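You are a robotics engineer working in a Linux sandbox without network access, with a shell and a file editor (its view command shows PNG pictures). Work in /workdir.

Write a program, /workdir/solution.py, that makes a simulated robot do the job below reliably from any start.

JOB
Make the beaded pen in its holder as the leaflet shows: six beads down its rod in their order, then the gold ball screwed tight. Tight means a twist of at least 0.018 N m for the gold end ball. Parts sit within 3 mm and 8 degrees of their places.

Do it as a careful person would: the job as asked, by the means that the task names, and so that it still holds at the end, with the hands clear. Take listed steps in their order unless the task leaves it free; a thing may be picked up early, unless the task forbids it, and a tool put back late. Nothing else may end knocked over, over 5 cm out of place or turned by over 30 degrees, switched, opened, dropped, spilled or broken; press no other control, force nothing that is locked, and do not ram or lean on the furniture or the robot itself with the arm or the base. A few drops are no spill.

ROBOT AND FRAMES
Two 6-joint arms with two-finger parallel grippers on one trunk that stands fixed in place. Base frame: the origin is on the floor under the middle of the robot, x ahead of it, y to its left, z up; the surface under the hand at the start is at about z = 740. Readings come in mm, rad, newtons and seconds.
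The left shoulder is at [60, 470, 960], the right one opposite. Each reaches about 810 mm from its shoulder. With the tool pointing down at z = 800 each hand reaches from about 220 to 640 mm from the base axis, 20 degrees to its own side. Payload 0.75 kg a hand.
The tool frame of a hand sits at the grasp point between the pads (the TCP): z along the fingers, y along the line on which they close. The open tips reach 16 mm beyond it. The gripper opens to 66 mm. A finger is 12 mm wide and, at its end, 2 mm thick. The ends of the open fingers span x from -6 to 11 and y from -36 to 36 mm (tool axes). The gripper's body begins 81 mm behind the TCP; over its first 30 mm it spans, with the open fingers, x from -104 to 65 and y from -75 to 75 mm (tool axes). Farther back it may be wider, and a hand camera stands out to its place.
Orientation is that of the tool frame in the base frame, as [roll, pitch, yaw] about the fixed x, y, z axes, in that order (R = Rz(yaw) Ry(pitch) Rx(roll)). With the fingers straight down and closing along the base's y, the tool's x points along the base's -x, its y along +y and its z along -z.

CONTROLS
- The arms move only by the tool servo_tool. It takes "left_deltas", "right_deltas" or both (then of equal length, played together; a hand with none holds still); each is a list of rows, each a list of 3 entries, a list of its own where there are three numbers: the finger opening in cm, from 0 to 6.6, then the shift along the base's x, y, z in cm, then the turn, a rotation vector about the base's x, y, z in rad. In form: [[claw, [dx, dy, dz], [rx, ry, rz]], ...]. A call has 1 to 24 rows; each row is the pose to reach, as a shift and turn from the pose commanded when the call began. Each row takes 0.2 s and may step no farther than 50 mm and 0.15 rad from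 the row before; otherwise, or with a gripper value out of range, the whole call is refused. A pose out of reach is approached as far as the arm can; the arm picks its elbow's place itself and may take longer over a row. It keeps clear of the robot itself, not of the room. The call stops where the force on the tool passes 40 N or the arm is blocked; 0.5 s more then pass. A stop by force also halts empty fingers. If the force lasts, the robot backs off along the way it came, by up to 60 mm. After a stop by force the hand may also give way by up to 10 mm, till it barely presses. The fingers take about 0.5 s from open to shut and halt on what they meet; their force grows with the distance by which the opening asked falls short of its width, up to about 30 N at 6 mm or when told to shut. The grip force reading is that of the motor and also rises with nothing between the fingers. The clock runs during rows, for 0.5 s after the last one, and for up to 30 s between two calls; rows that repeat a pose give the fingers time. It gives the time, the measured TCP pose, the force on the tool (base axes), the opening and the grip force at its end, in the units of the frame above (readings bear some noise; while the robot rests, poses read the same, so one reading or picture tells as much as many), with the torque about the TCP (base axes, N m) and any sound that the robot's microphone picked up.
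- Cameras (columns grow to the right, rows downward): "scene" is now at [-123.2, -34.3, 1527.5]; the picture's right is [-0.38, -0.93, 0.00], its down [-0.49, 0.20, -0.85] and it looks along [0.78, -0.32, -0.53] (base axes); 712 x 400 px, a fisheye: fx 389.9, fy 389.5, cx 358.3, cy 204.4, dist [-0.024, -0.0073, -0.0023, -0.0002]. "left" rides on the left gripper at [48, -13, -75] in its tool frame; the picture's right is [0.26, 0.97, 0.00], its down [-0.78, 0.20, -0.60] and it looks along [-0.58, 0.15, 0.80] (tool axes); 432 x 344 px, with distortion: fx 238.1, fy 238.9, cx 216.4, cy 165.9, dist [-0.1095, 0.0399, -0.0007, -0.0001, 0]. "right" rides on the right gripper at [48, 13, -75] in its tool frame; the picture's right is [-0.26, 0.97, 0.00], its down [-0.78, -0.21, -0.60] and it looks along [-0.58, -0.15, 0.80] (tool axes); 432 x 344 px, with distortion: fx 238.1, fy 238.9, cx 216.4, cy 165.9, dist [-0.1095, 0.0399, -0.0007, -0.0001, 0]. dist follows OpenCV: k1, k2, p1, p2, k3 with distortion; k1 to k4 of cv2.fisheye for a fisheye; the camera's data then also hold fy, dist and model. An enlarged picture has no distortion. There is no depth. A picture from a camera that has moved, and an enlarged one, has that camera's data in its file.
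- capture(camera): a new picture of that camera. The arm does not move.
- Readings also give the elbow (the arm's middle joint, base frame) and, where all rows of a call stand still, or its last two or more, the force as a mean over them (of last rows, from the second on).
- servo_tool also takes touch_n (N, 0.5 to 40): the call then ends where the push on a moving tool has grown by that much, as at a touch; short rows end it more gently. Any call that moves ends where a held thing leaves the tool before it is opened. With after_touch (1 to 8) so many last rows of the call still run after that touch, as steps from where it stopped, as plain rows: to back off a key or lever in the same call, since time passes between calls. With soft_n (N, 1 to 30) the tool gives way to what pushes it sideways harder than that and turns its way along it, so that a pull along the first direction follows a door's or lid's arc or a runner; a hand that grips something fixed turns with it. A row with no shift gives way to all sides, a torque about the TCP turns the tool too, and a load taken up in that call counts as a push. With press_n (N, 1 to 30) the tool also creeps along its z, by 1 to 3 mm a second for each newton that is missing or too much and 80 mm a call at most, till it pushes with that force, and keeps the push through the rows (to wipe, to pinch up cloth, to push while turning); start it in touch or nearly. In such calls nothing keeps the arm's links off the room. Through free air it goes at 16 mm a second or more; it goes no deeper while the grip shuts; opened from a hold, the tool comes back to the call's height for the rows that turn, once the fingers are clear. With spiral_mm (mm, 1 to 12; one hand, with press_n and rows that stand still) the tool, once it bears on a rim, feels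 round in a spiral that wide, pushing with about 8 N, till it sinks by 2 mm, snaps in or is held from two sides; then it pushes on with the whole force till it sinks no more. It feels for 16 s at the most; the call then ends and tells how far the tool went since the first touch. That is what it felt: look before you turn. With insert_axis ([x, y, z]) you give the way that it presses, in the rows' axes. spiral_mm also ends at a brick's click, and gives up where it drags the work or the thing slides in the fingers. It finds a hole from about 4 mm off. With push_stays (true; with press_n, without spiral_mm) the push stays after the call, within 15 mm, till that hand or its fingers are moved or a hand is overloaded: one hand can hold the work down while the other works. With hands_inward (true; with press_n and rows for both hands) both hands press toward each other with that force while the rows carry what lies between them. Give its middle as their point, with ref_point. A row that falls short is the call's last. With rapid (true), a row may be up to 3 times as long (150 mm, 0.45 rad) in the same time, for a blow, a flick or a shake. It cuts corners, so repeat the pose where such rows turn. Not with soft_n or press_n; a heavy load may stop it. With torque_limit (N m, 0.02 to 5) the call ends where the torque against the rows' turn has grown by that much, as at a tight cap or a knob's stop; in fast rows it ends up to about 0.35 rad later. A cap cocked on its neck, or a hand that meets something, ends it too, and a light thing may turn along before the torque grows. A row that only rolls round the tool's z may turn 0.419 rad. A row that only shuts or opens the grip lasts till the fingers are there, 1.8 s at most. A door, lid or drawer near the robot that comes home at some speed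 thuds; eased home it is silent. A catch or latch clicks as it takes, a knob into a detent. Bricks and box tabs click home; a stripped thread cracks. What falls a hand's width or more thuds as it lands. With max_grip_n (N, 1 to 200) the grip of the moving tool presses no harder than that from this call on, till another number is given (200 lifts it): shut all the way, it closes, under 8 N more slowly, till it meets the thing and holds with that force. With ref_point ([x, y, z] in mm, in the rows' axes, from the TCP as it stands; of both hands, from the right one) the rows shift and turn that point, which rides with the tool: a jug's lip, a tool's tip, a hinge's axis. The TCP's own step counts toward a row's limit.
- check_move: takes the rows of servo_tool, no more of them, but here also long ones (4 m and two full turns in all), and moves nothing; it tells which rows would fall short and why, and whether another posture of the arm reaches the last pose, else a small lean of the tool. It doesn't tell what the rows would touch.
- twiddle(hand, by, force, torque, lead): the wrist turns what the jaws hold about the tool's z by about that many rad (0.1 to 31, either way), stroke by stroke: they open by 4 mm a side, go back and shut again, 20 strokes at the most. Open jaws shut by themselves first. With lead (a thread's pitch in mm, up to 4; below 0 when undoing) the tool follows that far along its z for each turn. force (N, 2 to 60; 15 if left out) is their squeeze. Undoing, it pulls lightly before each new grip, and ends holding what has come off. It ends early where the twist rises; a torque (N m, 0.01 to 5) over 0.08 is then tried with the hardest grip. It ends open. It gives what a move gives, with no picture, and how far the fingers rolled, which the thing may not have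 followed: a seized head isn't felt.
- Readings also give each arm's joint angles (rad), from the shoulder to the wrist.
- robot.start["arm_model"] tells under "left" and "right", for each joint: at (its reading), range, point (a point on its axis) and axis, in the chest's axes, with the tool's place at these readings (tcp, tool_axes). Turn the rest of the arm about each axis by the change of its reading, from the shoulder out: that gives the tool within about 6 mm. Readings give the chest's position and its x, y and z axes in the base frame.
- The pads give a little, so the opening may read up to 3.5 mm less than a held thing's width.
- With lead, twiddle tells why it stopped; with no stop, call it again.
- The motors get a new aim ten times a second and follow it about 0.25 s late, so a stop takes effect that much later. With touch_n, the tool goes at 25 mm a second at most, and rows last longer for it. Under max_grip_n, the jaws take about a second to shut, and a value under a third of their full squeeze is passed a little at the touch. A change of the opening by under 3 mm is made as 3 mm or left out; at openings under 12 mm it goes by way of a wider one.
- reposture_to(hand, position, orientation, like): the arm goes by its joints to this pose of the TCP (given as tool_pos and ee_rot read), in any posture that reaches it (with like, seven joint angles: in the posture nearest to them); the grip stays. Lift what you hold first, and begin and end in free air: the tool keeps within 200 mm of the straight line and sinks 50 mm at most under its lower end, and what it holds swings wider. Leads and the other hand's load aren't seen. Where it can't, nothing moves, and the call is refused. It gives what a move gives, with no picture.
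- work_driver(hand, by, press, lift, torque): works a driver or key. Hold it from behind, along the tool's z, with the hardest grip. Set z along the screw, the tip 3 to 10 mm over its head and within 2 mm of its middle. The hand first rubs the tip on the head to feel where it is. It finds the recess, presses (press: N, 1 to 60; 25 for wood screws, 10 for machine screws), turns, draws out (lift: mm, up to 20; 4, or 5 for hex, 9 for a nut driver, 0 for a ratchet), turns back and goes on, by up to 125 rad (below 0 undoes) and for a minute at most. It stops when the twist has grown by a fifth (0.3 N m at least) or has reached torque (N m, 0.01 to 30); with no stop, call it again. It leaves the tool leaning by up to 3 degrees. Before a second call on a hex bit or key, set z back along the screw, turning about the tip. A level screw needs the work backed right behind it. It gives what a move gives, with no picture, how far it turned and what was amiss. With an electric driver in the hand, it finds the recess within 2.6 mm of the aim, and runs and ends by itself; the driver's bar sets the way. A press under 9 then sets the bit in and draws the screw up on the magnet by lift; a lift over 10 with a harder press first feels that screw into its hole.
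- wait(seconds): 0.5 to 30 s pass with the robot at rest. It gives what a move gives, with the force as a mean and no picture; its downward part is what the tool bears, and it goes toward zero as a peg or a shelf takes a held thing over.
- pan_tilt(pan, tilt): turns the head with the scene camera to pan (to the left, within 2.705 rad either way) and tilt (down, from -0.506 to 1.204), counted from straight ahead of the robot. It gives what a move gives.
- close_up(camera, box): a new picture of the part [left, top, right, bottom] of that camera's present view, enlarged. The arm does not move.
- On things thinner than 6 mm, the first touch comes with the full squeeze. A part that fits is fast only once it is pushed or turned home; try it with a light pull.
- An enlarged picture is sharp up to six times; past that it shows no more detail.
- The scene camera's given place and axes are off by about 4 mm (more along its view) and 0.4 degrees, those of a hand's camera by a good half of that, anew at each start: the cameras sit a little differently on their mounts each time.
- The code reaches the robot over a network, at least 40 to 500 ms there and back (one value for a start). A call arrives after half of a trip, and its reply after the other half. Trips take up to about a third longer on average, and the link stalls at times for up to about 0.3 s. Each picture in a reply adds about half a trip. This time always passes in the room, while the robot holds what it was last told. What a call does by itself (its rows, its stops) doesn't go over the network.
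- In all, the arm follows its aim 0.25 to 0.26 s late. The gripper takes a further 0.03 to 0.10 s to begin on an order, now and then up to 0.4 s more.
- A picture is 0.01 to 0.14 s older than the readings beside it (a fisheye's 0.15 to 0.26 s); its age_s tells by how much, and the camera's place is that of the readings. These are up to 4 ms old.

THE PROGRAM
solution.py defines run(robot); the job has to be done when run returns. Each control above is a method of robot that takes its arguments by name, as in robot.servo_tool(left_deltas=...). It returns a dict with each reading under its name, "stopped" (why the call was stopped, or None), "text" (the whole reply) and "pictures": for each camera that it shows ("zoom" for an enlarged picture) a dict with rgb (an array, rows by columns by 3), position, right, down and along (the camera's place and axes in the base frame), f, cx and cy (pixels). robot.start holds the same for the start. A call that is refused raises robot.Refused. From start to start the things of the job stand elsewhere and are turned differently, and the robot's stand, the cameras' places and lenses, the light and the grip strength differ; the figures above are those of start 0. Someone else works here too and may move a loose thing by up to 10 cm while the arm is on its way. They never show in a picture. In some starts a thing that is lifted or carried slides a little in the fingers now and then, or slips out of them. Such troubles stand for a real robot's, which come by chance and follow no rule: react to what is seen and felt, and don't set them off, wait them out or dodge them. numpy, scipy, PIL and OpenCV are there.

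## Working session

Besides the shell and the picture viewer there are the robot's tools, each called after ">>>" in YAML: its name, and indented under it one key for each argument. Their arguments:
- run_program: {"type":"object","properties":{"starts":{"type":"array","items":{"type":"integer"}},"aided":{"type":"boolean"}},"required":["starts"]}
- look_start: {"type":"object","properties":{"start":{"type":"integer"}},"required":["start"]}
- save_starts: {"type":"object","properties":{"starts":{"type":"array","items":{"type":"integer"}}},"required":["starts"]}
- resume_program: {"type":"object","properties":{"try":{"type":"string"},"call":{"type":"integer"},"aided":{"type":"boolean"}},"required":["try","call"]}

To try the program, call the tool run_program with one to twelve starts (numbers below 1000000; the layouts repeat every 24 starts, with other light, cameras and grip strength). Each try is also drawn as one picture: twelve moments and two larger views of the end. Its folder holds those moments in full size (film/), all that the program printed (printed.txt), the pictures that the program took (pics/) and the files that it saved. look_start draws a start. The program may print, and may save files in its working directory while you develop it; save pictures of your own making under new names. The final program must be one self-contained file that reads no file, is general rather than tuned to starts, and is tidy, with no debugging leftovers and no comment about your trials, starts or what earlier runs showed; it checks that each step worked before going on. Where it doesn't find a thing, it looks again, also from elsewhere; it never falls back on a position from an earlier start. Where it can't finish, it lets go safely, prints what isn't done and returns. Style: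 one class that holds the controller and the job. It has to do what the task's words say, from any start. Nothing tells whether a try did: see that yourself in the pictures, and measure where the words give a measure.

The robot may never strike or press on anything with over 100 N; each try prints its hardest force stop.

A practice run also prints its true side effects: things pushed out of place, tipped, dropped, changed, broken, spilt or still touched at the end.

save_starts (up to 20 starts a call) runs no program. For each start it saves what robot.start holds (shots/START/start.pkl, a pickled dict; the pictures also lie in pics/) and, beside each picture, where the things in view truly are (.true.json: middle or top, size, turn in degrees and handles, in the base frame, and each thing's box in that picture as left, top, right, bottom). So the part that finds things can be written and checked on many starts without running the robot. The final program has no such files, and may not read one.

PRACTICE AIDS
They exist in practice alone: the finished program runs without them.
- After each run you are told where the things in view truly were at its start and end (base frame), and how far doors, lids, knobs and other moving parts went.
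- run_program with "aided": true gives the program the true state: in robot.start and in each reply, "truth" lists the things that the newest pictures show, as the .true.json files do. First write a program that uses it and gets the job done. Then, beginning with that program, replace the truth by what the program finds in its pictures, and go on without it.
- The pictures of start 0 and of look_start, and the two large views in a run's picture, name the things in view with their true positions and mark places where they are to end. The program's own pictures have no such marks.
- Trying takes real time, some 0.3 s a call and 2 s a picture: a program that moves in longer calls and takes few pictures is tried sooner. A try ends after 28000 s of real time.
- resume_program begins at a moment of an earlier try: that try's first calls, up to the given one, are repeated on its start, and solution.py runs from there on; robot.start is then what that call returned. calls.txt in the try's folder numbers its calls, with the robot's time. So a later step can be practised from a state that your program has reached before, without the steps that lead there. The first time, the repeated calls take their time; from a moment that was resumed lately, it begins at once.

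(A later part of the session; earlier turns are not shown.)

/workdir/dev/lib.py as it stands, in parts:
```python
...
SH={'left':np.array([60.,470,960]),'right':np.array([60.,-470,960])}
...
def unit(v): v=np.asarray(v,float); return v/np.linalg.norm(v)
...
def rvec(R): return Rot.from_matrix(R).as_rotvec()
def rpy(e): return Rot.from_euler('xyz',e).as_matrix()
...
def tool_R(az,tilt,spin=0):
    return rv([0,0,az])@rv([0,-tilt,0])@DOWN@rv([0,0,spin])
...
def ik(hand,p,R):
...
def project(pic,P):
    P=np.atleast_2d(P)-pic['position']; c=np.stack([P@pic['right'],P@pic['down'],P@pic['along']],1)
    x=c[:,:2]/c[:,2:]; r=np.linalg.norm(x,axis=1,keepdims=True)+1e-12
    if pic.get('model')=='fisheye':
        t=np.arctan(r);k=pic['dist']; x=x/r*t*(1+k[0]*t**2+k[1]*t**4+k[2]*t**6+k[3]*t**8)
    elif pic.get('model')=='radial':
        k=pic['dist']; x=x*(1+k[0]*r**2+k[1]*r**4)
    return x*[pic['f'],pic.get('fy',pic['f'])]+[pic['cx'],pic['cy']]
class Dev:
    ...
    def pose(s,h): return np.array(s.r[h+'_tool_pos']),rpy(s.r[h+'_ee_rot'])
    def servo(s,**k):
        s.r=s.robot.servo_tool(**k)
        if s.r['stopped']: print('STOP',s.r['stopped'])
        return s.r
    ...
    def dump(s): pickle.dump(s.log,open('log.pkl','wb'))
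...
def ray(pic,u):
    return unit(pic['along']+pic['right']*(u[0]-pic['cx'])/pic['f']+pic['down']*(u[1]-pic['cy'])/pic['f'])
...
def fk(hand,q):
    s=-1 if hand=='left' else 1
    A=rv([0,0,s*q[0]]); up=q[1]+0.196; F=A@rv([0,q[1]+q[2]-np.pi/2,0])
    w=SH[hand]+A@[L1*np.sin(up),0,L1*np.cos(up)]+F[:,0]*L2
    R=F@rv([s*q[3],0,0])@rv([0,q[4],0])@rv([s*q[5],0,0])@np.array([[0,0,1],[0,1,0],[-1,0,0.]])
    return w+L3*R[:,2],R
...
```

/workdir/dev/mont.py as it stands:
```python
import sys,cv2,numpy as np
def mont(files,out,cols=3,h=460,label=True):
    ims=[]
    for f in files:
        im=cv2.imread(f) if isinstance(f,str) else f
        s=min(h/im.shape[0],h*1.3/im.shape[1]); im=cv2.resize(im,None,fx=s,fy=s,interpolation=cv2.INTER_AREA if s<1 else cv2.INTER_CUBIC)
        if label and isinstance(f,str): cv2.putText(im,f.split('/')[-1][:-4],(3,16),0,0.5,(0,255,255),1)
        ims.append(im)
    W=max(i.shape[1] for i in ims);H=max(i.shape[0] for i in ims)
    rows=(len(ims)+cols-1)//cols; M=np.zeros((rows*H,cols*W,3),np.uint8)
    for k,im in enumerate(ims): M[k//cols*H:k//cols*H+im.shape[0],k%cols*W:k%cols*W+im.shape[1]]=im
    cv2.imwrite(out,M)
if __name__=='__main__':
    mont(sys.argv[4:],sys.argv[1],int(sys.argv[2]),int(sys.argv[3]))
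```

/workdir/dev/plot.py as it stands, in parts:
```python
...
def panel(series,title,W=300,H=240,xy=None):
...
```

```bash
cd /workdir && python3 - <<'EOF'
import sys; sys.path.insert(0,'/workdir/dev')
from lib import *; from plot import *
o=pickle.load(open('/workdir/runs/009_start9/sweep.pkl','rb'))
s=[e for e in o if e['dist']==640][:130]
q=np.array([e['q'] for e in s]); qc=np.array([e['qc'] for e in s]); t=np.array([e['t'] for e in s])
cv2.imwrite('pics/m2.png',np.vstack([panel([(t,(qc-q)[:,j]*1000)],'lag j%d'%j,W=1200,H=130) for j in range(6)]))
EOF
R=runs/011_start0; python3 dev/mont.py pics/m.png 3 460 $R/side_z.png $R/front_z.png $R/back.png $R/back2.png $R/left_60.png $R/left_14_z.png
```

```text
(no output)
```

View /workdir/pics/m2.png

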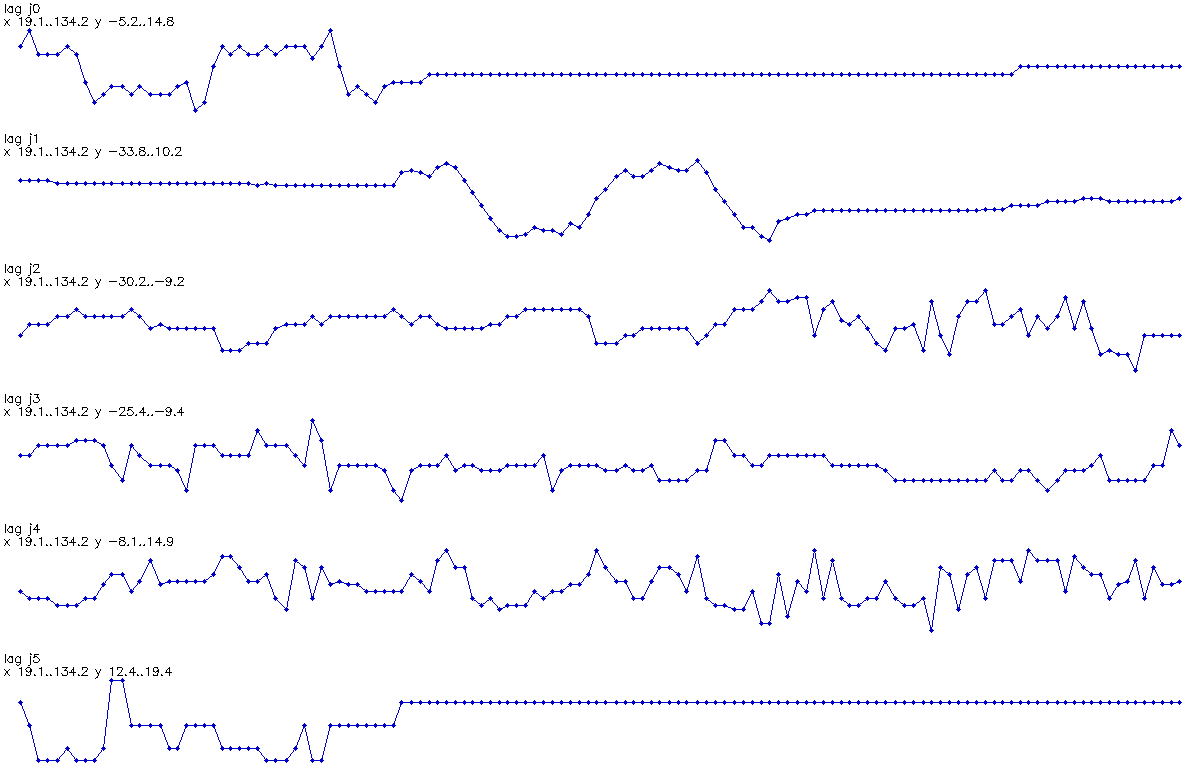

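View /workdir/pics/m.png

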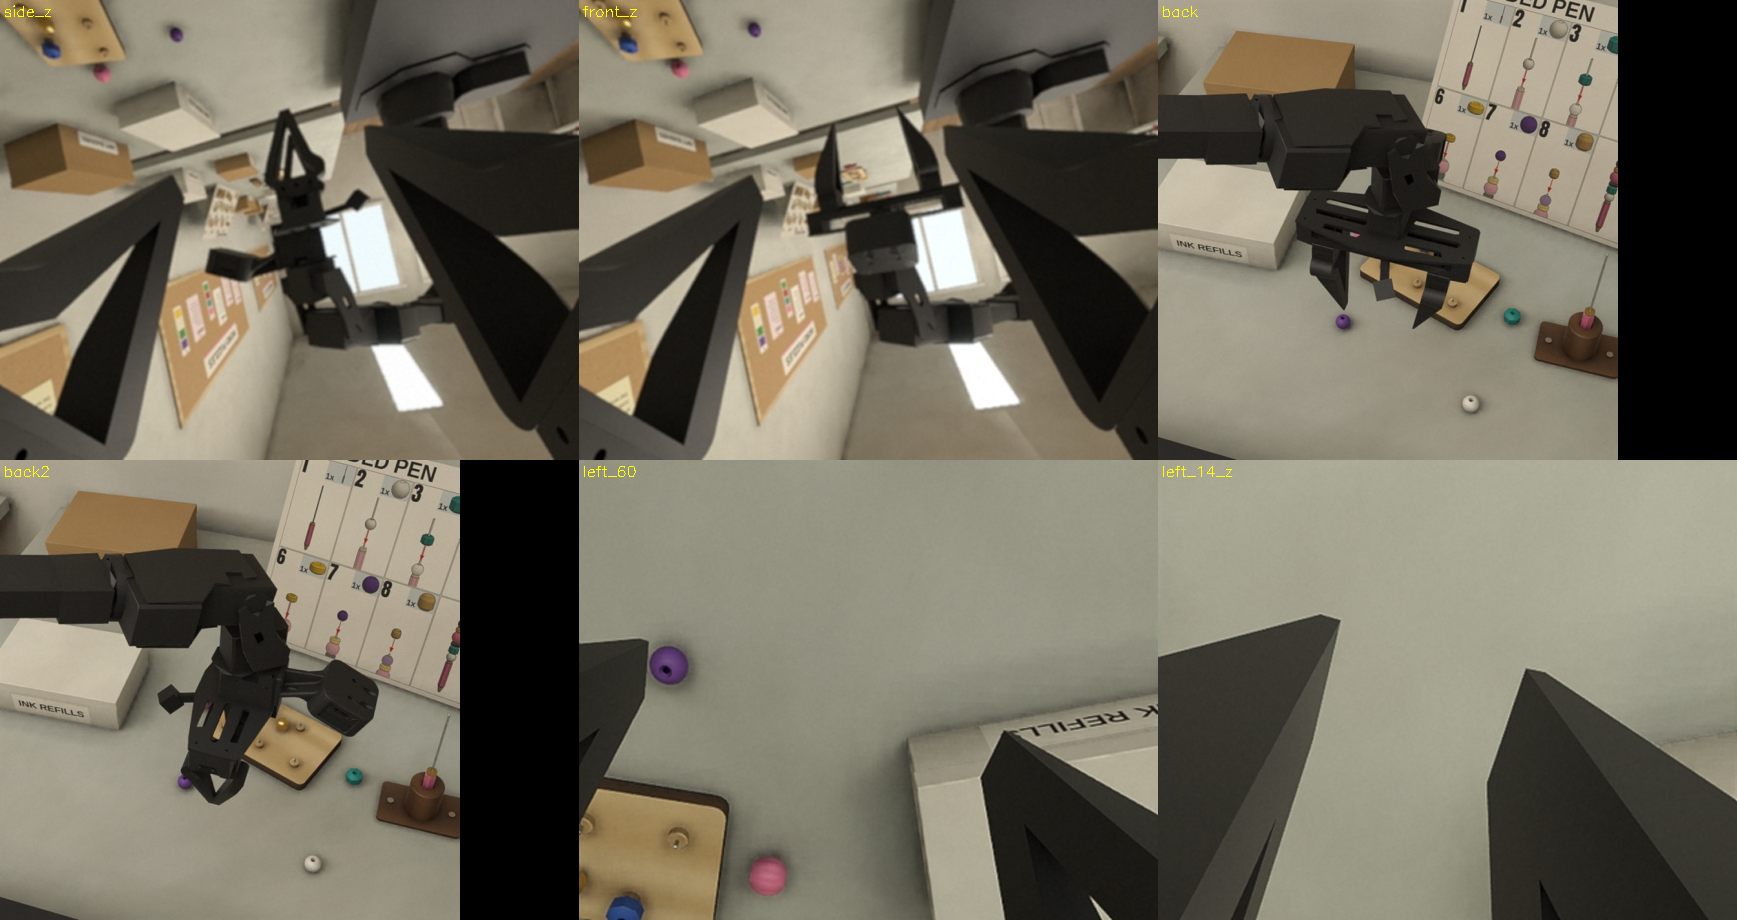

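```bash
cd /workdir && cat > dev/fing.py <<'EOF'
import sys; sys.path.insert(0,'/workdir/dev')
from lib import *
np.set_printoptions(linewidth=200,suppress=True,precision=2)
def corner(pic,p,R,side,op):
    g=cv2.GaussianBlur(pic['rgb'].max(2).astype(np.float32),(0,0),0.8)
    P=p+R@[6,side*op/2,16]; u=project(pic,P)[0]
    inside=project(pic,p+R@[10,side*(op/2+3),0])[0].astype(int); inside=np.clip(inside,3,[g.shape[1]-4,g.shape[0]-4])
    dark=g[inside[1],inside[0]]; lit=np.percentile(g,75)
    m=(g<(dark+lit)/2).astype(np.uint8); n,lab=cv2.connectedComponents(m); m=lab==lab[inside[1],inside[0]]
    d=unit(project(pic,P+R@[0.5,-side*0.7,0.7])[0]-u)
    Y,X=np.nonzero(m); Q=np.stack([X,Y],1); Q=Q[np.linalg.norm(Q-u,axis=1)<pic['f']*0.09]
    s=Q@d; return Q[s>s.max()-1].mean(0)
out={}
for i in range(12):
    L=pickle.load(open(f'/workdir/runs/011_start{i}/log.pkl','rb'))
    for h in SH:
        A=[];b=[]
        for e in L:
            if e['name'] in [f'{h}_{o}' for o in (60,40,14)]:
                r=e['read'];p=np.array(r[h+'_tool_pos']);R=rpy(r[h+'_ee_rot']);op=r[h+'_opening'];pic=e['pic']
                for side in (1,-1):
                    v=ray(pic,corner(pic,p,R,side,op))@R; c=(pic['position']-p)@R; M=np.eye(3)-np.outer(v,v)
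                    A.append(np.c_[M,M@[0,side,0]]); b.append(M@(c-[0,side*op/2,0]))
        A=np.vstack(A);b=np.concatenate(b);x=np.linalg.lstsq(A,b,rcond=None)[0]
        print(i,h,x,np.abs(A@x-b).max().round(2),c); out[i,h]=x
print(np.median(list(out.values()),0))
EOF
python3 dev/fing.py
```

```text
0 left [ 2.    1.42 26.45  1.1 ] 3.53 [ 47.36 -12.33 -74.06]
0 right [ 9.89 -2.   20.94  0.36] 2.18 [ 48.29  12.   -75.23]
1 left [20.5  -4.09 -9.34 -7.71] 4.65 [ 47.91 -12.58 -74.33]
1 right [ 7.28  0.7  16.55  0.1 ] 0.15 [ 46.83  12.71 -75.24]
2 left [11.49  1.71 14.28  0.21] 0.2 [ 47.21 -12.24 -74.07]
2 right [ 9.73 -1.19 16.25  0.2 ] 0.2 [ 48.1   11.93 -75.26]
3 left [ 7.59  1.22 16.56  0.23] 0.19 [ 47.29 -12.59 -74.07]
3 right [ 8.07 -2.94 17.39 -0.42] 4.83 [ 48.34  11.65 -75.18]
4 left [10.76  0.81 13.01 -0.03] 1.5 [ 47.32 -13.24 -74.13]
4 right [ 8.77  1.13 12.85  0.02] 0.17 [ 48.27  13.57 -75.29]
5 left [ 8.36  1.9  17.37  0.09] 0.15 [ 47.25 -12.33 -74.47]
5 right [10.52  1.98  5.99 -2.96] 4.51 [ 48.18  11.97 -75.25]
6 left [ 5.94  0.76 21.94 -0.29] 4.82 [ 47.63 -12.64 -73.88]
6 right [ 5.73 -6.   27.72  0.58] 2.31 [ 48.51  13.32 -75.18]
7 left [18.34 -3.36 -6.82 -5.89] 3.76 [ 47.33 -12.85 -74.54]
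7 right [13.66  0.97  4.83 -3.11] 2.18 [ 48.32  13.17 -75.1 ]
8 left [14.3  -0.08  8.24 -4.48] 5.2 [ 47.88 -12.32 -74.05]
8 right [ 9.75  1.36  7.11 -3.32] 5.38 [ 47.45  11.42 -75.44]
9 left [18.04 -3.36 -9.26 -7.79] 1.85 [ 47.35 -13.13 -74.1 ]
9 right [ 9.79  1.64 18.43  0.26] 0.17 [ 48.48  13.26 -75.21]
10 left [13.09 -0.7   8.32 -2.69] 4.75 [ 47.57 -12.2  -74.14]
10 right [ 8.28 -0.84 17.62 -0.47] 4.88 [ 47.28  11.81 -75.18]
11 left [ 5.93 -0.27 22.08 -0.47] 5.72 [ 47.2  -12.71 -74.16]
11 right [ 5.59  0.82 22.41  0.2 ] 4.09 [ 48.65  12.89 -75.12]
[ 9.74  0.73 16.4  -0.16]
```

```bash
cd /workdir && python3 - <<'EOF'
import sys; sys.path.insert(0,'/workdir/dev')
from mont import mont
mont([f'runs/011_start{i}/left_{o}.png' for i in (1,7,9) for o in (60,40,14)]+[f'runs/011_start{i}/right_{o}.png' for i in (8,) for o in (60,40,14)],'pics/m.png',6,230)
EOF
```

```text
(no output)
```

View /workdir/pics/m.png

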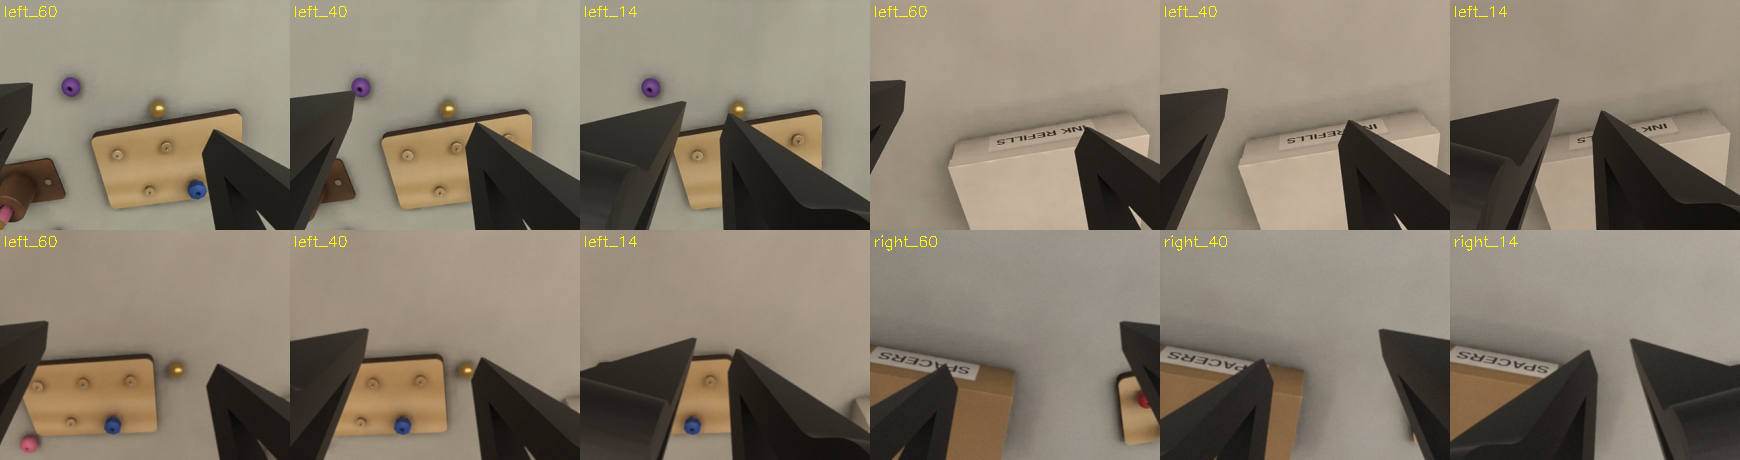

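```bash
cd /workdir
cat > solution.py <<'EOF'
import sys; sys.path.insert(0,'/workdir/dev')
from lib import *
class C:
    def __init__(s,robot,h):
        s.d=Dev(robot); s.h=h; s.cmd=s.q(); s.log=[]
    def q(s): return ik(s.h,*s.d.pose(s.h))
    def send(s,q1,n=None,hold=0):
        h=s.h; q0=s.cmd; p0,R0=fk(h,q0); n=n or int(np.abs(q1-q0).max()/0.05)+1
        rows=[fk(h,q0+(q1-q0)*i/n) for i in range(1,n+1)]; rows+=[rows[-1]]*hold
        for k in range(0,len(rows),24):
            s.d.servo(**{h+'_deltas':[[3.0,((p-p0)/10).tolist(),rvec(R@R0.T).tolist()] for p,R in rows[k:k+24]]}); p0,R0=rows[min(k+23,len(rows)-1)]
        s.cmd=q1.copy(); s.log.append((s.d.r['t'],s.cmd.copy(),s.q()))
    def pt(s,q): p,R=fk(s.h,q); return p+R[:,2]*11
    def J(s,q): return np.stack([(s.pt(q+1e-4*e)-s.pt(q))/1e-4 for e in np.eye(6)],1)
def run(robot):
    c=C(robot,'left'); h='left'; rng=np.random.default_rng(0); res={}
    P=SH[h]+[640*np.cos(0.6),-640*np.sin(0.6),20]; R=tool_R(-0.6,0.5)
    c.send(ik(h,P,R))
    for mode in ['joint1','joint4','wrist1','wrist4','wrist4h']:
        n=4 if '4' in mode else 1; out=[]
        for trial in range(6):
            qt=ik(h,P+rng.uniform(-12,12,3),R); T=c.pt(qt); errs=[]
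            c.send(c.cmd+qt-c.q(),n=4)
            for it in range(8):
                q=c.q(); e=T-c.pt(q); errs.append(np.linalg.norm(e[:2]))
                if mode.startswith('joint') or it<2: dq=qt-q
                else:
                    J=c.J(q)[:2,3:5]; dq=np.zeros(6); dq[3:5]=np.linalg.solve(J,e[:2])
                c.send(c.cmd+dq,n=n,hold=3 if 'h' in mode[5:] else 0)
            errs.append(np.linalg.norm((T-c.pt(c.q()))[:2])); out.append(errs)
        print(mode,np.sqrt((np.array(out)**2).mean(0)).round(2))
    # shoulder-only descents
    for step,n in ((0.003,1),(0.003,4),(0.012,8)):
        p0=c.pt(c.q()); o=[]
        for i in range(int(0.06/step)):
            c.send(c.cmd+np.eye(6)[1]*step,n=n); o.append(c.pt(c.q())-p0)
        o=np.array(o); print('desc',step,n,'rad',(o@[np.cos(.6),-np.sin(.6),0]).round(1)[::max(1,len(o)//10)],'z',o[:,2].round(1)[::max(1,len(o)//10)])
        c.send(c.cmd-np.eye(6)[1]*0.06,n=6)
    pickle.dump(c.log,open('ctl.pkl','wb'))
EOF
```

```text
(no output)
```

>>> run_program:
  starts: [9]

```text
start 9: the program ran to its end; ended at 442 s after 319 calls; force stops 0; side effects: none; picture: runs/012_start9/film.png
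truly, at the start (base frame, mm): white round bead middle [401.0, -14.0, 748.0], turned -176.0 degrees; teal faceted bead middle [515.0, 142.0, 747.0], turned -144.0 degrees; black flat bead middle [546.0, -73.0, 763.0], turned -60.0 degrees; pink ribbed bead middle [592.0, 148.0, 751.0], turned 51.0 degrees; yellow flat bead middle [484.0, -77.0, 763.0], turned -60.0 degrees; purple round bead middle [438.0, 140.0, 748.0], turned -179.0 degrees; gold end ball middle [492.0, 350.0, 748.0], turned -139.0 degrees; blue faceted bead middle [553.0, 272.0, 765.0], turned -90.0 degrees; bead board middle [525.0, 245.0, 752.0], turned -90.0 degrees; pink pen blank middle [525.0, 60.0, 829.0], turned -90.0 degrees; red round bead middle [537.0, -171.0, 766.0], turned -60.0 degrees; bead board middle [535.0, -111.0, 752.0], turned -60.0 degrees; green ribbed bead middle [573.0, -120.0, 769.0], turned -60.0 degrees
truly, at the end (base frame, mm): white round bead middle [401.0, -14.0, 748.0], turned -176.0 degrees; teal faceted bead middle [515.0, 142.0, 747.0], turned -144.0 degrees; black flat bead middle [546.0, -73.0, 763.0], turned -60.0 degrees; pink ribbed bead middle [592.0, 148.0, 751.0], turned 51.0 degrees; yellow flat bead middle [484.0, -77.0, 763.0], turned -60.0 degrees; purple round bead middle [438.0, 140.0, 748.0], turned -179.0 degrees; gold end ball middle [492.0, 350.0, 748.0], turned -139.0 degrees; pink pen blank middle [525.0, 60.0, 829.0], turned -90.0 degrees; leaflet middle [812.0, 142.0, 873.0], turned -88.0 degrees; blue faceted bead middle [553.0, 272.0, 765.0], turned -90.0 degrees; bead board middle [525.0, 245.0, 752.0], turned -90.0 degrees; green ribbed bead middle [573.0, -120.0, 769.0], turned -60.0 degrees; bead board middle [535.0, -111.0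, 752.0], turned -60.0 degrees; red round bead middle [537.0, -171.0, 766.0], turned -60.0 degrees
joint1 [3.99 1.86 1.69 2.08 1.93 1.84 1.55 1.89 1.12]
joint4 [2.71 1.53 1.41 2.15 2.06 1.93 1.5  1.46 1.84]
wrist1 [3.89 1.7  1.86 1.31 1.23 0.81 0.75 1.39 0.62]
wrist4 [5.97 0.74 1.65 1.06 0.76 0.81 0.84 0.79 0.93]
wrist4h [5.58 1.21 1.47 1.12 0.99 1.09 1.18 0.64 0.78]
desc 0.003 1 rad [ 0.4  1.1  1.9  0.6  0.3  0.5  0.1  0.1 -0.6  0.6] z [  0.2  -4.1  -5.1 -11.3 -14.2 -15.5 -20.2 -26.8 -32.7 -33.6]
desc 0.003 4 rad [-0.   0.7  0.4  1.5  1.2 -0.2 -0.3 -0.6  0.   0.4] z [  1.5   3.    5.1   1.    1.7  -0.1  -6.5 -10.  -13.8 -17.9]
desc 0.012 8 rad [ 1.3 -0.1  0.   0.3  0.4] z [ -1.2  -0.2  -5.3 -10.9 -17. ]
```

```bash
cd /workdir; ls; cat dev/lib.py; cat solution.py
```

```text
dev
pics
runs
shots
solution.py
start0
import numpy as np, cv2, pickle
from scipy.spatial.transform import Rotation as Rot
SH={'left':np.array([60.,470,960]),'right':np.array([60.,-470,960])}
L1,L2,L3=305.85,300.,199.7
def unit(v): v=np.asarray(v,float); return v/np.linalg.norm(v)
def rv(v): return Rot.from_rotvec(v).as_matrix()
def rvec(R): return Rot.from_matrix(R).as_rotvec()
def rpy(e): return Rot.from_euler('xyz',e).as_matrix()
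DOWN=np.diag([-1.,1,-1])
def tool_R(az,tilt,spin=0):
    return rv([0,0,az])@rv([0,-tilt,0])@DOWN@rv([0,0,spin])
def heading(hand,p): d=np.asarray(p)[:2]-SH[hand][:2]; return np.arctan2(d[1],d[0])
def ik(hand,p,R):
    w=p-L3*R[:,2]-SH[hand]; az=np.arctan2(w[1],w[0]); r=np.hypot(w[0],w[1]); D=np.hypot(r,w[2])
    if D>L1+L2: return None
    bend=np.pi-np.arccos((L1**2+L2**2-D*D)/(2*L1*L2))
    up=np.arctan2(r,w[2])-np.arccos((L1**2+D*D-L2**2)/(2*L1*D))
    F=rv([0,0,az])@rv([0,up+bend-np.pi/2,0])
    M=F.T@R; z=M[:,2]
    q5=np.arccos(np.clip(z[0],-1,1)); q4=np.arctan2(z[1],-z[2])
    N=(rv([q4,0,0])@rv([0,q5,0])).T@M
    q6=np.arctan2(N[1,0],-N[2,0])
    s=-1 if hand=='left' else 1
    return np.array([s*az,up-0.196,bend+0.196,s*q4,q5,s*q6])
def project(pic,P):
    P=np.atleast_2d(P)-pic['position']; c=np.stack([P@pic['right'],P@pic['down'],P@pic['along']],1)
    x=c[:,:2]/c[:,2:]; r=np.linalg.norm(x,axis=1,keepdims=True)+1e-12
    if pic.get('model')=='fisheye':
        t=np.arctan(r);k=pic['dist']; x=x/r*t*(1+k[0]*t**2+k[1]*t**4+k[2]*t**6+k[3]*t**8)
    elif pic.get('model')=='radial':
        k=pic['dist']; x=x*(1+k[0]*r**2+k[1]*r**4)
    return x*[pic['f'],pic.get('fy',pic['f'])]+[pic['cx'],pic['cy']]
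class Dev:
    def __init__(s,robot):
        s.robot=robot; s.r=robot.start; s.open={h:min(66,s.r[h+'_opening']) for h in SH}; s.log=[]; s.truth={}; s.cam=dict(robot.start.get('pictures',{})); s.note(s.r)
    def note(s,r):
        for t in r.get('truth',[]) or []:
            if isinstance(t,dict) and 'name' in t: s.truth[t['name']]=t
    def pose(s,h): return np.array(s.r[h+'_tool_pos']),rpy(s.r[h+'_ee_rot'])
    def servo(s,**k):
        s.r=s.robot.servo_tool(**k)
        if s.r['stopped']: print('STOP',s.r['stopped'])
        return s.r
    def step(s,h,dp,dr=(0,0,0),n=None,opening=None,hold=0,speed=35,**k):
        dp=np.array(dp,float);dr=np.array(dr,float)
        if opening is not None: s.open[h]=opening
        if n is None: n=int(max(1,np.ceil(np.linalg.norm(dp)/speed),np.ceil(np.linalg.norm(dr)/0.11)))
        while n>0:
            m=min(n,24-hold); f=m/n
            rows=[[s.open[h]/10,(dp*f*(i+1)/m/10).tolist(),(dr*f*(i+1)/m).tolist()] for i in range(m)]
            rows+=[rows[-1]]*hold
            s.servo(**{h+'_deltas':rows},**k); dp=dp*(1-f);dr=dr*(1-f);n-=m
            if s.r['stopped']: break
        return s.r
    def goto(s,h,p,R,opening=None,iters=2,**k):
        for i in range(iters):
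            p0,R0=s.pose(h); s.step(h,np.array(p)-p0,rvec(R@R0.T),opening=opening,**k)
        p0,R0=s.pose(h); print('goto',h,np.round(p,1),'err',np.round(p0-p,1),np.round(np.degrees(rvec(R0@R.T)),2),'F',s.r[h+'_ft_force'])
    def keep(s,name,r,key):
        p=r['pictures'][key]; s.note(r)
        s.log.append(dict(name=name,pic=p,read={k:v for k,v in s.r.items() if k not in('pictures','text')},truth=r.get('truth')))
        cv2.imwrite(name+'.png',p['rgb'][:,:,::-1]); return p
    def snap(s,cam,name):
        p=s.keep(name,s.robot.capture(camera=cam),cam); s.cam[cam]=p; return p
    def zoom(s,cam,box,name):
        return s.keep(name,s.robot.close_up(camera=cam,box=[float(b) for b in box]),'zoom')
    def zoom_at(s,cam,P,half,name):
        c=s.cam.get(cam)
        if cam!='scene':
            p,R=s.pose(cam); sg=-1 if cam=='left' else 1
            al=unit([-.58,-.15*sg,.8]); ri=unit([-.26*sg,.97,0])
            c=dict(f=238.,cx=216.,cy=166.,model='radial',dist=[-.11,.04],position=p+R@[48,13*sg,-75],along=R@al,right=R@ri,down=R@np.cross(al,ri))
        u=project(c,P)[0]; return s.zoom(cam,[u[0]-half,u[1]-half,u[0]+half,u[1]+half],name)
    def dump(s): pickle.dump(s.log,open('log.pkl','wb'))
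    def T(s,name): return np.array(s.truth[name]['centre'])
def ray(pic,u):
    return unit(pic['along']+pic['right']*(u[0]-pic['cx'])/pic['f']+pic['down']*(u[1]-pic['cy'])/pic['f'])
def recentre(pic,d,f,n):
    d=unit(d); r=unit(pic['right']-d*(pic['right']@d)); dn=np.cross(d,r)
    K=np.array([[pic['f'],0,pic['cx']],[0,pic['f'],pic['cy']],[0,0,1]]); K2=np.array([[f,0,n/2],[0,f,n/2],[0,0,1]])
    H=K@np.array([pic['right'],pic['down'],pic['along']])@np.array([r,dn,d]).T@np.linalg.inv(K2)
    im=cv2.warpPerspective(pic['rgb'],H,(n,n),flags=cv2.WARP_INVERSE_MAP|cv2.INTER_LINEAR,borderMode=cv2.BORDER_REPLICATE)
    return dict(rgb=im,position=pic['position'],right=r,down=dn,along=d,f=f,cx=n/2,cy=n/2)
def find_ball(pic,P,rad):
    dist=np.linalg.norm(P-pic['position']); v=recentre(dict(pic,rgb=cv2.GaussianBlur(pic['rgb'],(0,0),1.2)),P-pic['position'],dist*6,300)
    lab=cv2.cvtColor(v['rgb'].astype(np.float32)/255,cv2.COLOR_RGB2Lab); lab=cv2.GaussianBlur(lab,(0,0),1)
    gx=cv2.Sobel(lab,cv2.CV_32F,1,0);gy=cv2.Sobel(lab,cv2.CV_32F,0,1)
    xx=(gx*gx).sum(2);yy=(gy*gy).sum(2);xy=(gx*gy).sum(2); n=xx+yy+100
    a=(xx-yy)/n;b=2*xy/n; best=(-1,)
    for r in np.arange(rad*6*0.85,rad*6*1.15,0.5):
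        k=int(r+4); Y,X=np.mgrid[-k:k+1,-k:k+1].astype(np.float32); q=np.hypot(X,Y)+1e-6; w=np.exp(-(q-r)**2/2); w/=w.sum()
        s=cv2.filter2D(a,-1,w*(X*X-Y*Y)/q/q)+cv2.filter2D(b,-1,w*2*X*Y/q/q)
        _,m,_,u=cv2.minMaxLoc(s)
        if m>best[0]: best=(m,u,r)
    m,u,r=best
    return pic['position']+ray(v,u)*rad/np.sin(np.arctan(r/v['f'])),m
def pick(d,h,name,R,rad,depth=11,grip=None,op=45):
    b=d.T(name).copy(); tag=name[:4]
    d.goto(h,b-R[:,2]*50,R,opening=op)
    d.snap(h,tag+'0')
    for i,back in enumerate([25,depth]):
        z=d.zoom_at(h,b,55,tag+'_z%d'%i); b,m=find_ball(z,b,rad); print('seen',b.round(1),m,d.T(name))
        d.goto(h,b-R[:,2]*back,R)
    z=d.zoom_at(h,b,55,tag+'_z2') ; b,m=find_ball(z,b,rad); p,Rm=d.pose(h); print('in tool',((b-p)@Rm).round(1),m)
    d.step(h,[0,0,0],opening=0,hold=3,**({'max_grip_n':grip} if grip else {})); print('grip',d.r[h+'_opening'],d.r[h+'_grip_force'])
    d.step(h,[0,0,40],speed=15)
    p,Rm=d.pose(h); z=d.zoom_at(h,p+Rm@[0,0,depth],50,tag+'_held')
    print('truth',d.truth[name],'in read tool',((d.T(name)-p)@Rm).round(1))
def tr(d,name):
    t=d.truth[name]; return '%s c%s yaw %s tilt %s z%s'%(name[:9],t['centre'],t['yaw'],t['tilt'],t['foot_top_z'])
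def _servo(s,**k):
    s.r=s.robot.servo_tool(**k); s.note(s.r)
    if s.r['stopped']: print('STOP',s.r['stopped'])
    for l in s.r['text'].split('\n'):
        if not l.startswith(('t:','left','right','chest','head')): print('  TEXT',l)
    return s.r
Dev.servo=_servo
def fk(hand,q):
    s=-1 if hand=='left' else 1
    A=rv([0,0,s*q[0]]); up=q[1]+0.196; F=A@rv([0,q[1]+q[2]-np.pi/2,0])
    w=SH[hand]+A@[L1*np.sin(up),0,L1*np.cos(up)]+F[:,0]*L2
    R=F@rv([s*q[3],0,0])@rv([0,q[4],0])@rv([s*q[5],0,0])@np.array([[0,0,1],[0,1,0],[-1,0,0.]])
    return w+L3*R[:,2],R
def joints(r,h): return np.array(r[h+'_joint angles'])[[0,1,3,4,5,6]]
import sys; sys.path.insert(0,'/workdir/dev')
from lib import *
class C:
    def __init__(s,robot,h):
        s.d=Dev(robot); s.h=h; s.cmd=s.q(); s.log=[]
    def q(s): return ik(s.h,*s.d.pose(s.h))
    def send(s,q1,n=None,hold=0):
        h=s.h; q0=s.cmd; p0,R0=fk(h,q0); n=n or int(np.abs(q1-q0).max()/0.05)+1
        rows=[fk(h,q0+(q1-q0)*i/n) for i in range(1,n+1)]; rows+=[rows[-1]]*hold
        for k in range(0,len(rows),24):
            s.d.servo(**{h+'_deltas':[[3.0,((p-p0)/10).tolist(),rvec(R@R0.T).tolist()] for p,R in rows[k:k+24]]}); p0,R0=rows[min(k+23,len(rows)-1)]
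        s.cmd=q1.copy(); s.log.append((s.d.r['t'],s.cmd.copy(),s.q()))
    def pt(s,q): p,R=fk(s.h,q); return p+R[:,2]*11
    def J(s,q): return np.stack([(s.pt(q+1e-4*e)-s.pt(q))/1e-4 for e in np.eye(6)],1)
def run(robot):
    c=C(robot,'left'); h='left'; rng=np.random.default_rng(0); res={}
    P=SH[h]+[640*np.cos(0.6),-640*np.sin(0.6),20]; R=tool_R(-0.6,0.5)
    c.send(ik(h,P,R))
    for mode in ['joint1','joint4','wrist1','wrist4','wrist4h']:
        n=4 if '4' in mode else 1; out=[]
        for trial in range(6):
            qt=ik(h,P+rng.uniform(-12,12,3),R); T=c.pt(qt); errs=[]
            c.send(c.cmd+qt-c.q(),n=4)
            for it in range(8):
                q=c.q(); e=T-c.pt(q); errs.append(np.linalg.norm(e[:2]))
                if mode.startswith('joint') or it<2: dq=qt-q
                else:
                    J=c.J(q)[:2,3:5]; dq=np.zeros(6); dq[3:5]=np.linalg.solve(J,e[:2])
                c.send(c.cmd+dq,n=n,hold=3 if 'h' in mode[5:] else 0)
            errs.append(np.linalg.norm((T-c.pt(c.q()))[:2])); out.append(errs)
        print(mode,np.sqrt((np.array(out)**2).mean(0)).round(2))
    # shoulder-only descents
    for step,n in ((0.003,1),(0.003,4),(0.012,8)):
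        p0=c.pt(c.q()); o=[]
        for i in range(int(0.06/step)):
            c.send(c.cmd+np.eye(6)[1]*step,n=n); o.append(c.pt(c.q())-p0)
        o=np.array(o); print('desc',step,n,'rad',(o@[np.cos(.6),-np.sin(.6),0]).round(1)[::max(1,len(o)//10)],'z',o[:,2].round(1)[::max(1,len(o)//10)])
        c.send(c.cmd-np.eye(6)[1]*0.06,n=6)
    pickle.dump(c.log,open('ctl.pkl','wb'))
```

```bash
cd /workdir; ls runs; ls runs/006_start0; cat runs/006_start0/calls.txt | cut -c1-200 | tail -30; cat shots/0/pics/*scene*.true.json | head -120
```

```text
002_start1
003_start0
004_start0
005_start0
006_start0
007_start0
008_start0
009_start0
009_start9
010_start0
011_start0
011_start1
011_start10
011_start11
011_start2
011_start3
011_start4
011_start5
011_start6
011_start7
011_start8
011_start9
012_start9
calls.txt
film
film.png
gold0.png
gold_held.png
gold_z0.png
gold_z1.png
gold_z2.png
log.pkl
obs0.png
obs1.png
obs2.png
own.png
pics
printed.txt
solution.py
9 10.7 s servo_tool
10 11.5 s servo_tool
11 11.6 s close_up
12 12.8 s servo_tool
13 13.6 s servo_tool
14 13.7 s close_up
15 15.8 s servo_tool
16 17.0 s servo_tool
17 17.1 s close_up
18 19.0 s servo_tool
19 20.9 s servo_tool
20 21.7 s servo_tool
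21 21.8 s close_up
22 22.7 s servo_tool
23 23.5 s servo_tool
24 24.3 s servo_tool
25 25.1 s servo_tool
26 26.0 s servo_tool
27 26.8 s servo_tool
28 27.6 s servo_tool
29 27.7 s close_up
30 27.9 s close_up
31 28.8 s servo_tool
32 29.6 s servo_tool
33 30.4 s servo_tool
34 31.3 s servo_tool
35 32.1 s servo_tool
36 32.9 s servo_tool
37 33.7 s servo_tool
38 33.8 s close_up
{"time_s": 0.0, "things": [{"name": "white round bead", "centre": [358.0, 69.0, 748.0], "size": [19.0, 19.0, 17.0], "yaw": -112.0, "tilt": 0, "foot_top_z": [740.0, 757.0]}, {"name": "teal faceted bead", "centre": [498.0, 46.0, 747.0], "size": [21.0, 21.0, 15.0], "yaw": 81.0, "tilt": 0, "foot_top_z": [740.0, 755.0]}, {"name": "black flat bead", "centre": [497.0, -178.0, 763.0], "size": [19.0, 19.0, 10.0], "yaw": -100.0, "tilt": 0, "foot_top_z": [758.0, 768.0]}, {"name": "pink ribbed bead", "centre": [568.0, 269.0, 751.0], "size": [24.0, 24.0, 21.0], "yaw": -20.0, "tilt": 90, "foot_top_z": [735.0, 767.0], "box": [147, 345, 157, 356]}, {"name": "yellow flat bead", "centre": [447.0, -142.0, 763.0], "size": [19.0, 19.0, 10.0], "yaw": -100.0, "tilt": 0, "foot_top_z": [758.0, 768.0]}, {"name": "purple round bead", "centre": [428.0, 247.0, 748.0], "size": [19.0, 19.0, 17.0], "yaw": 2.0, "tilt": 0, "foot_top_z": [740.0, 757.0], "box": [158, 388, 168, 398]}, {"name": "gold end ball", "centre": [548.0, 152.0, 760.0], "size": [16.0, 16.0, 16.0], "yaw": -100.0, "tilt": 0, "foot_top_z": [752.0, 768.0]}, {"name": "pink pen blank", "centre": [475.0, -40.0, 829.0], "size": [12.0, 14.0, 168.0], "yaw": -90.0, "tilt": 0, "foot_top_z": [745.0, 913.0], "box": [257, 310, 269, 346]}, {"name": "bead board", "centre": [536.0, 163.0, 752.0], "size": [160.0, 104.0, 24.0], "yaw": -110.0, "tilt": 0, "foot_top_z": [740.0, 764.0], "box": [153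, 330, 226, 377]}, {"name": "blue faceted bead", "centre": [572.0, 179.0, 765.0], "size": [21.0, 21.0, 15.0], "yaw": -110.0, "tilt": 0, "foot_top_z": [758.0, 773.0]}, {"name": "red round bead", "centre": [429.0, -249.0, 766.0], "size": [19.0, 19.0, 17.0], "yaw": -100.0, "tilt": 0, "foot_top_z": [758.0, 775.0]}, {"name": "bead board", "centre": [465.0, -200.0, 752.0], "size": [160.0, 104.0, 24.0], "yaw": -100.0, "tilt": 0, "foot_top_z": [740.0, 764.0], "box": [298, 317, 368, 363]}, {"name": "green ribbed bead", "centre": [488.0, -232.0, 769.0], "size": [24.0, 24.0, 21.0], "yaw": -100.0, "tilt": 0, "foot_top_z": [758.0, 779.0]}]}
```

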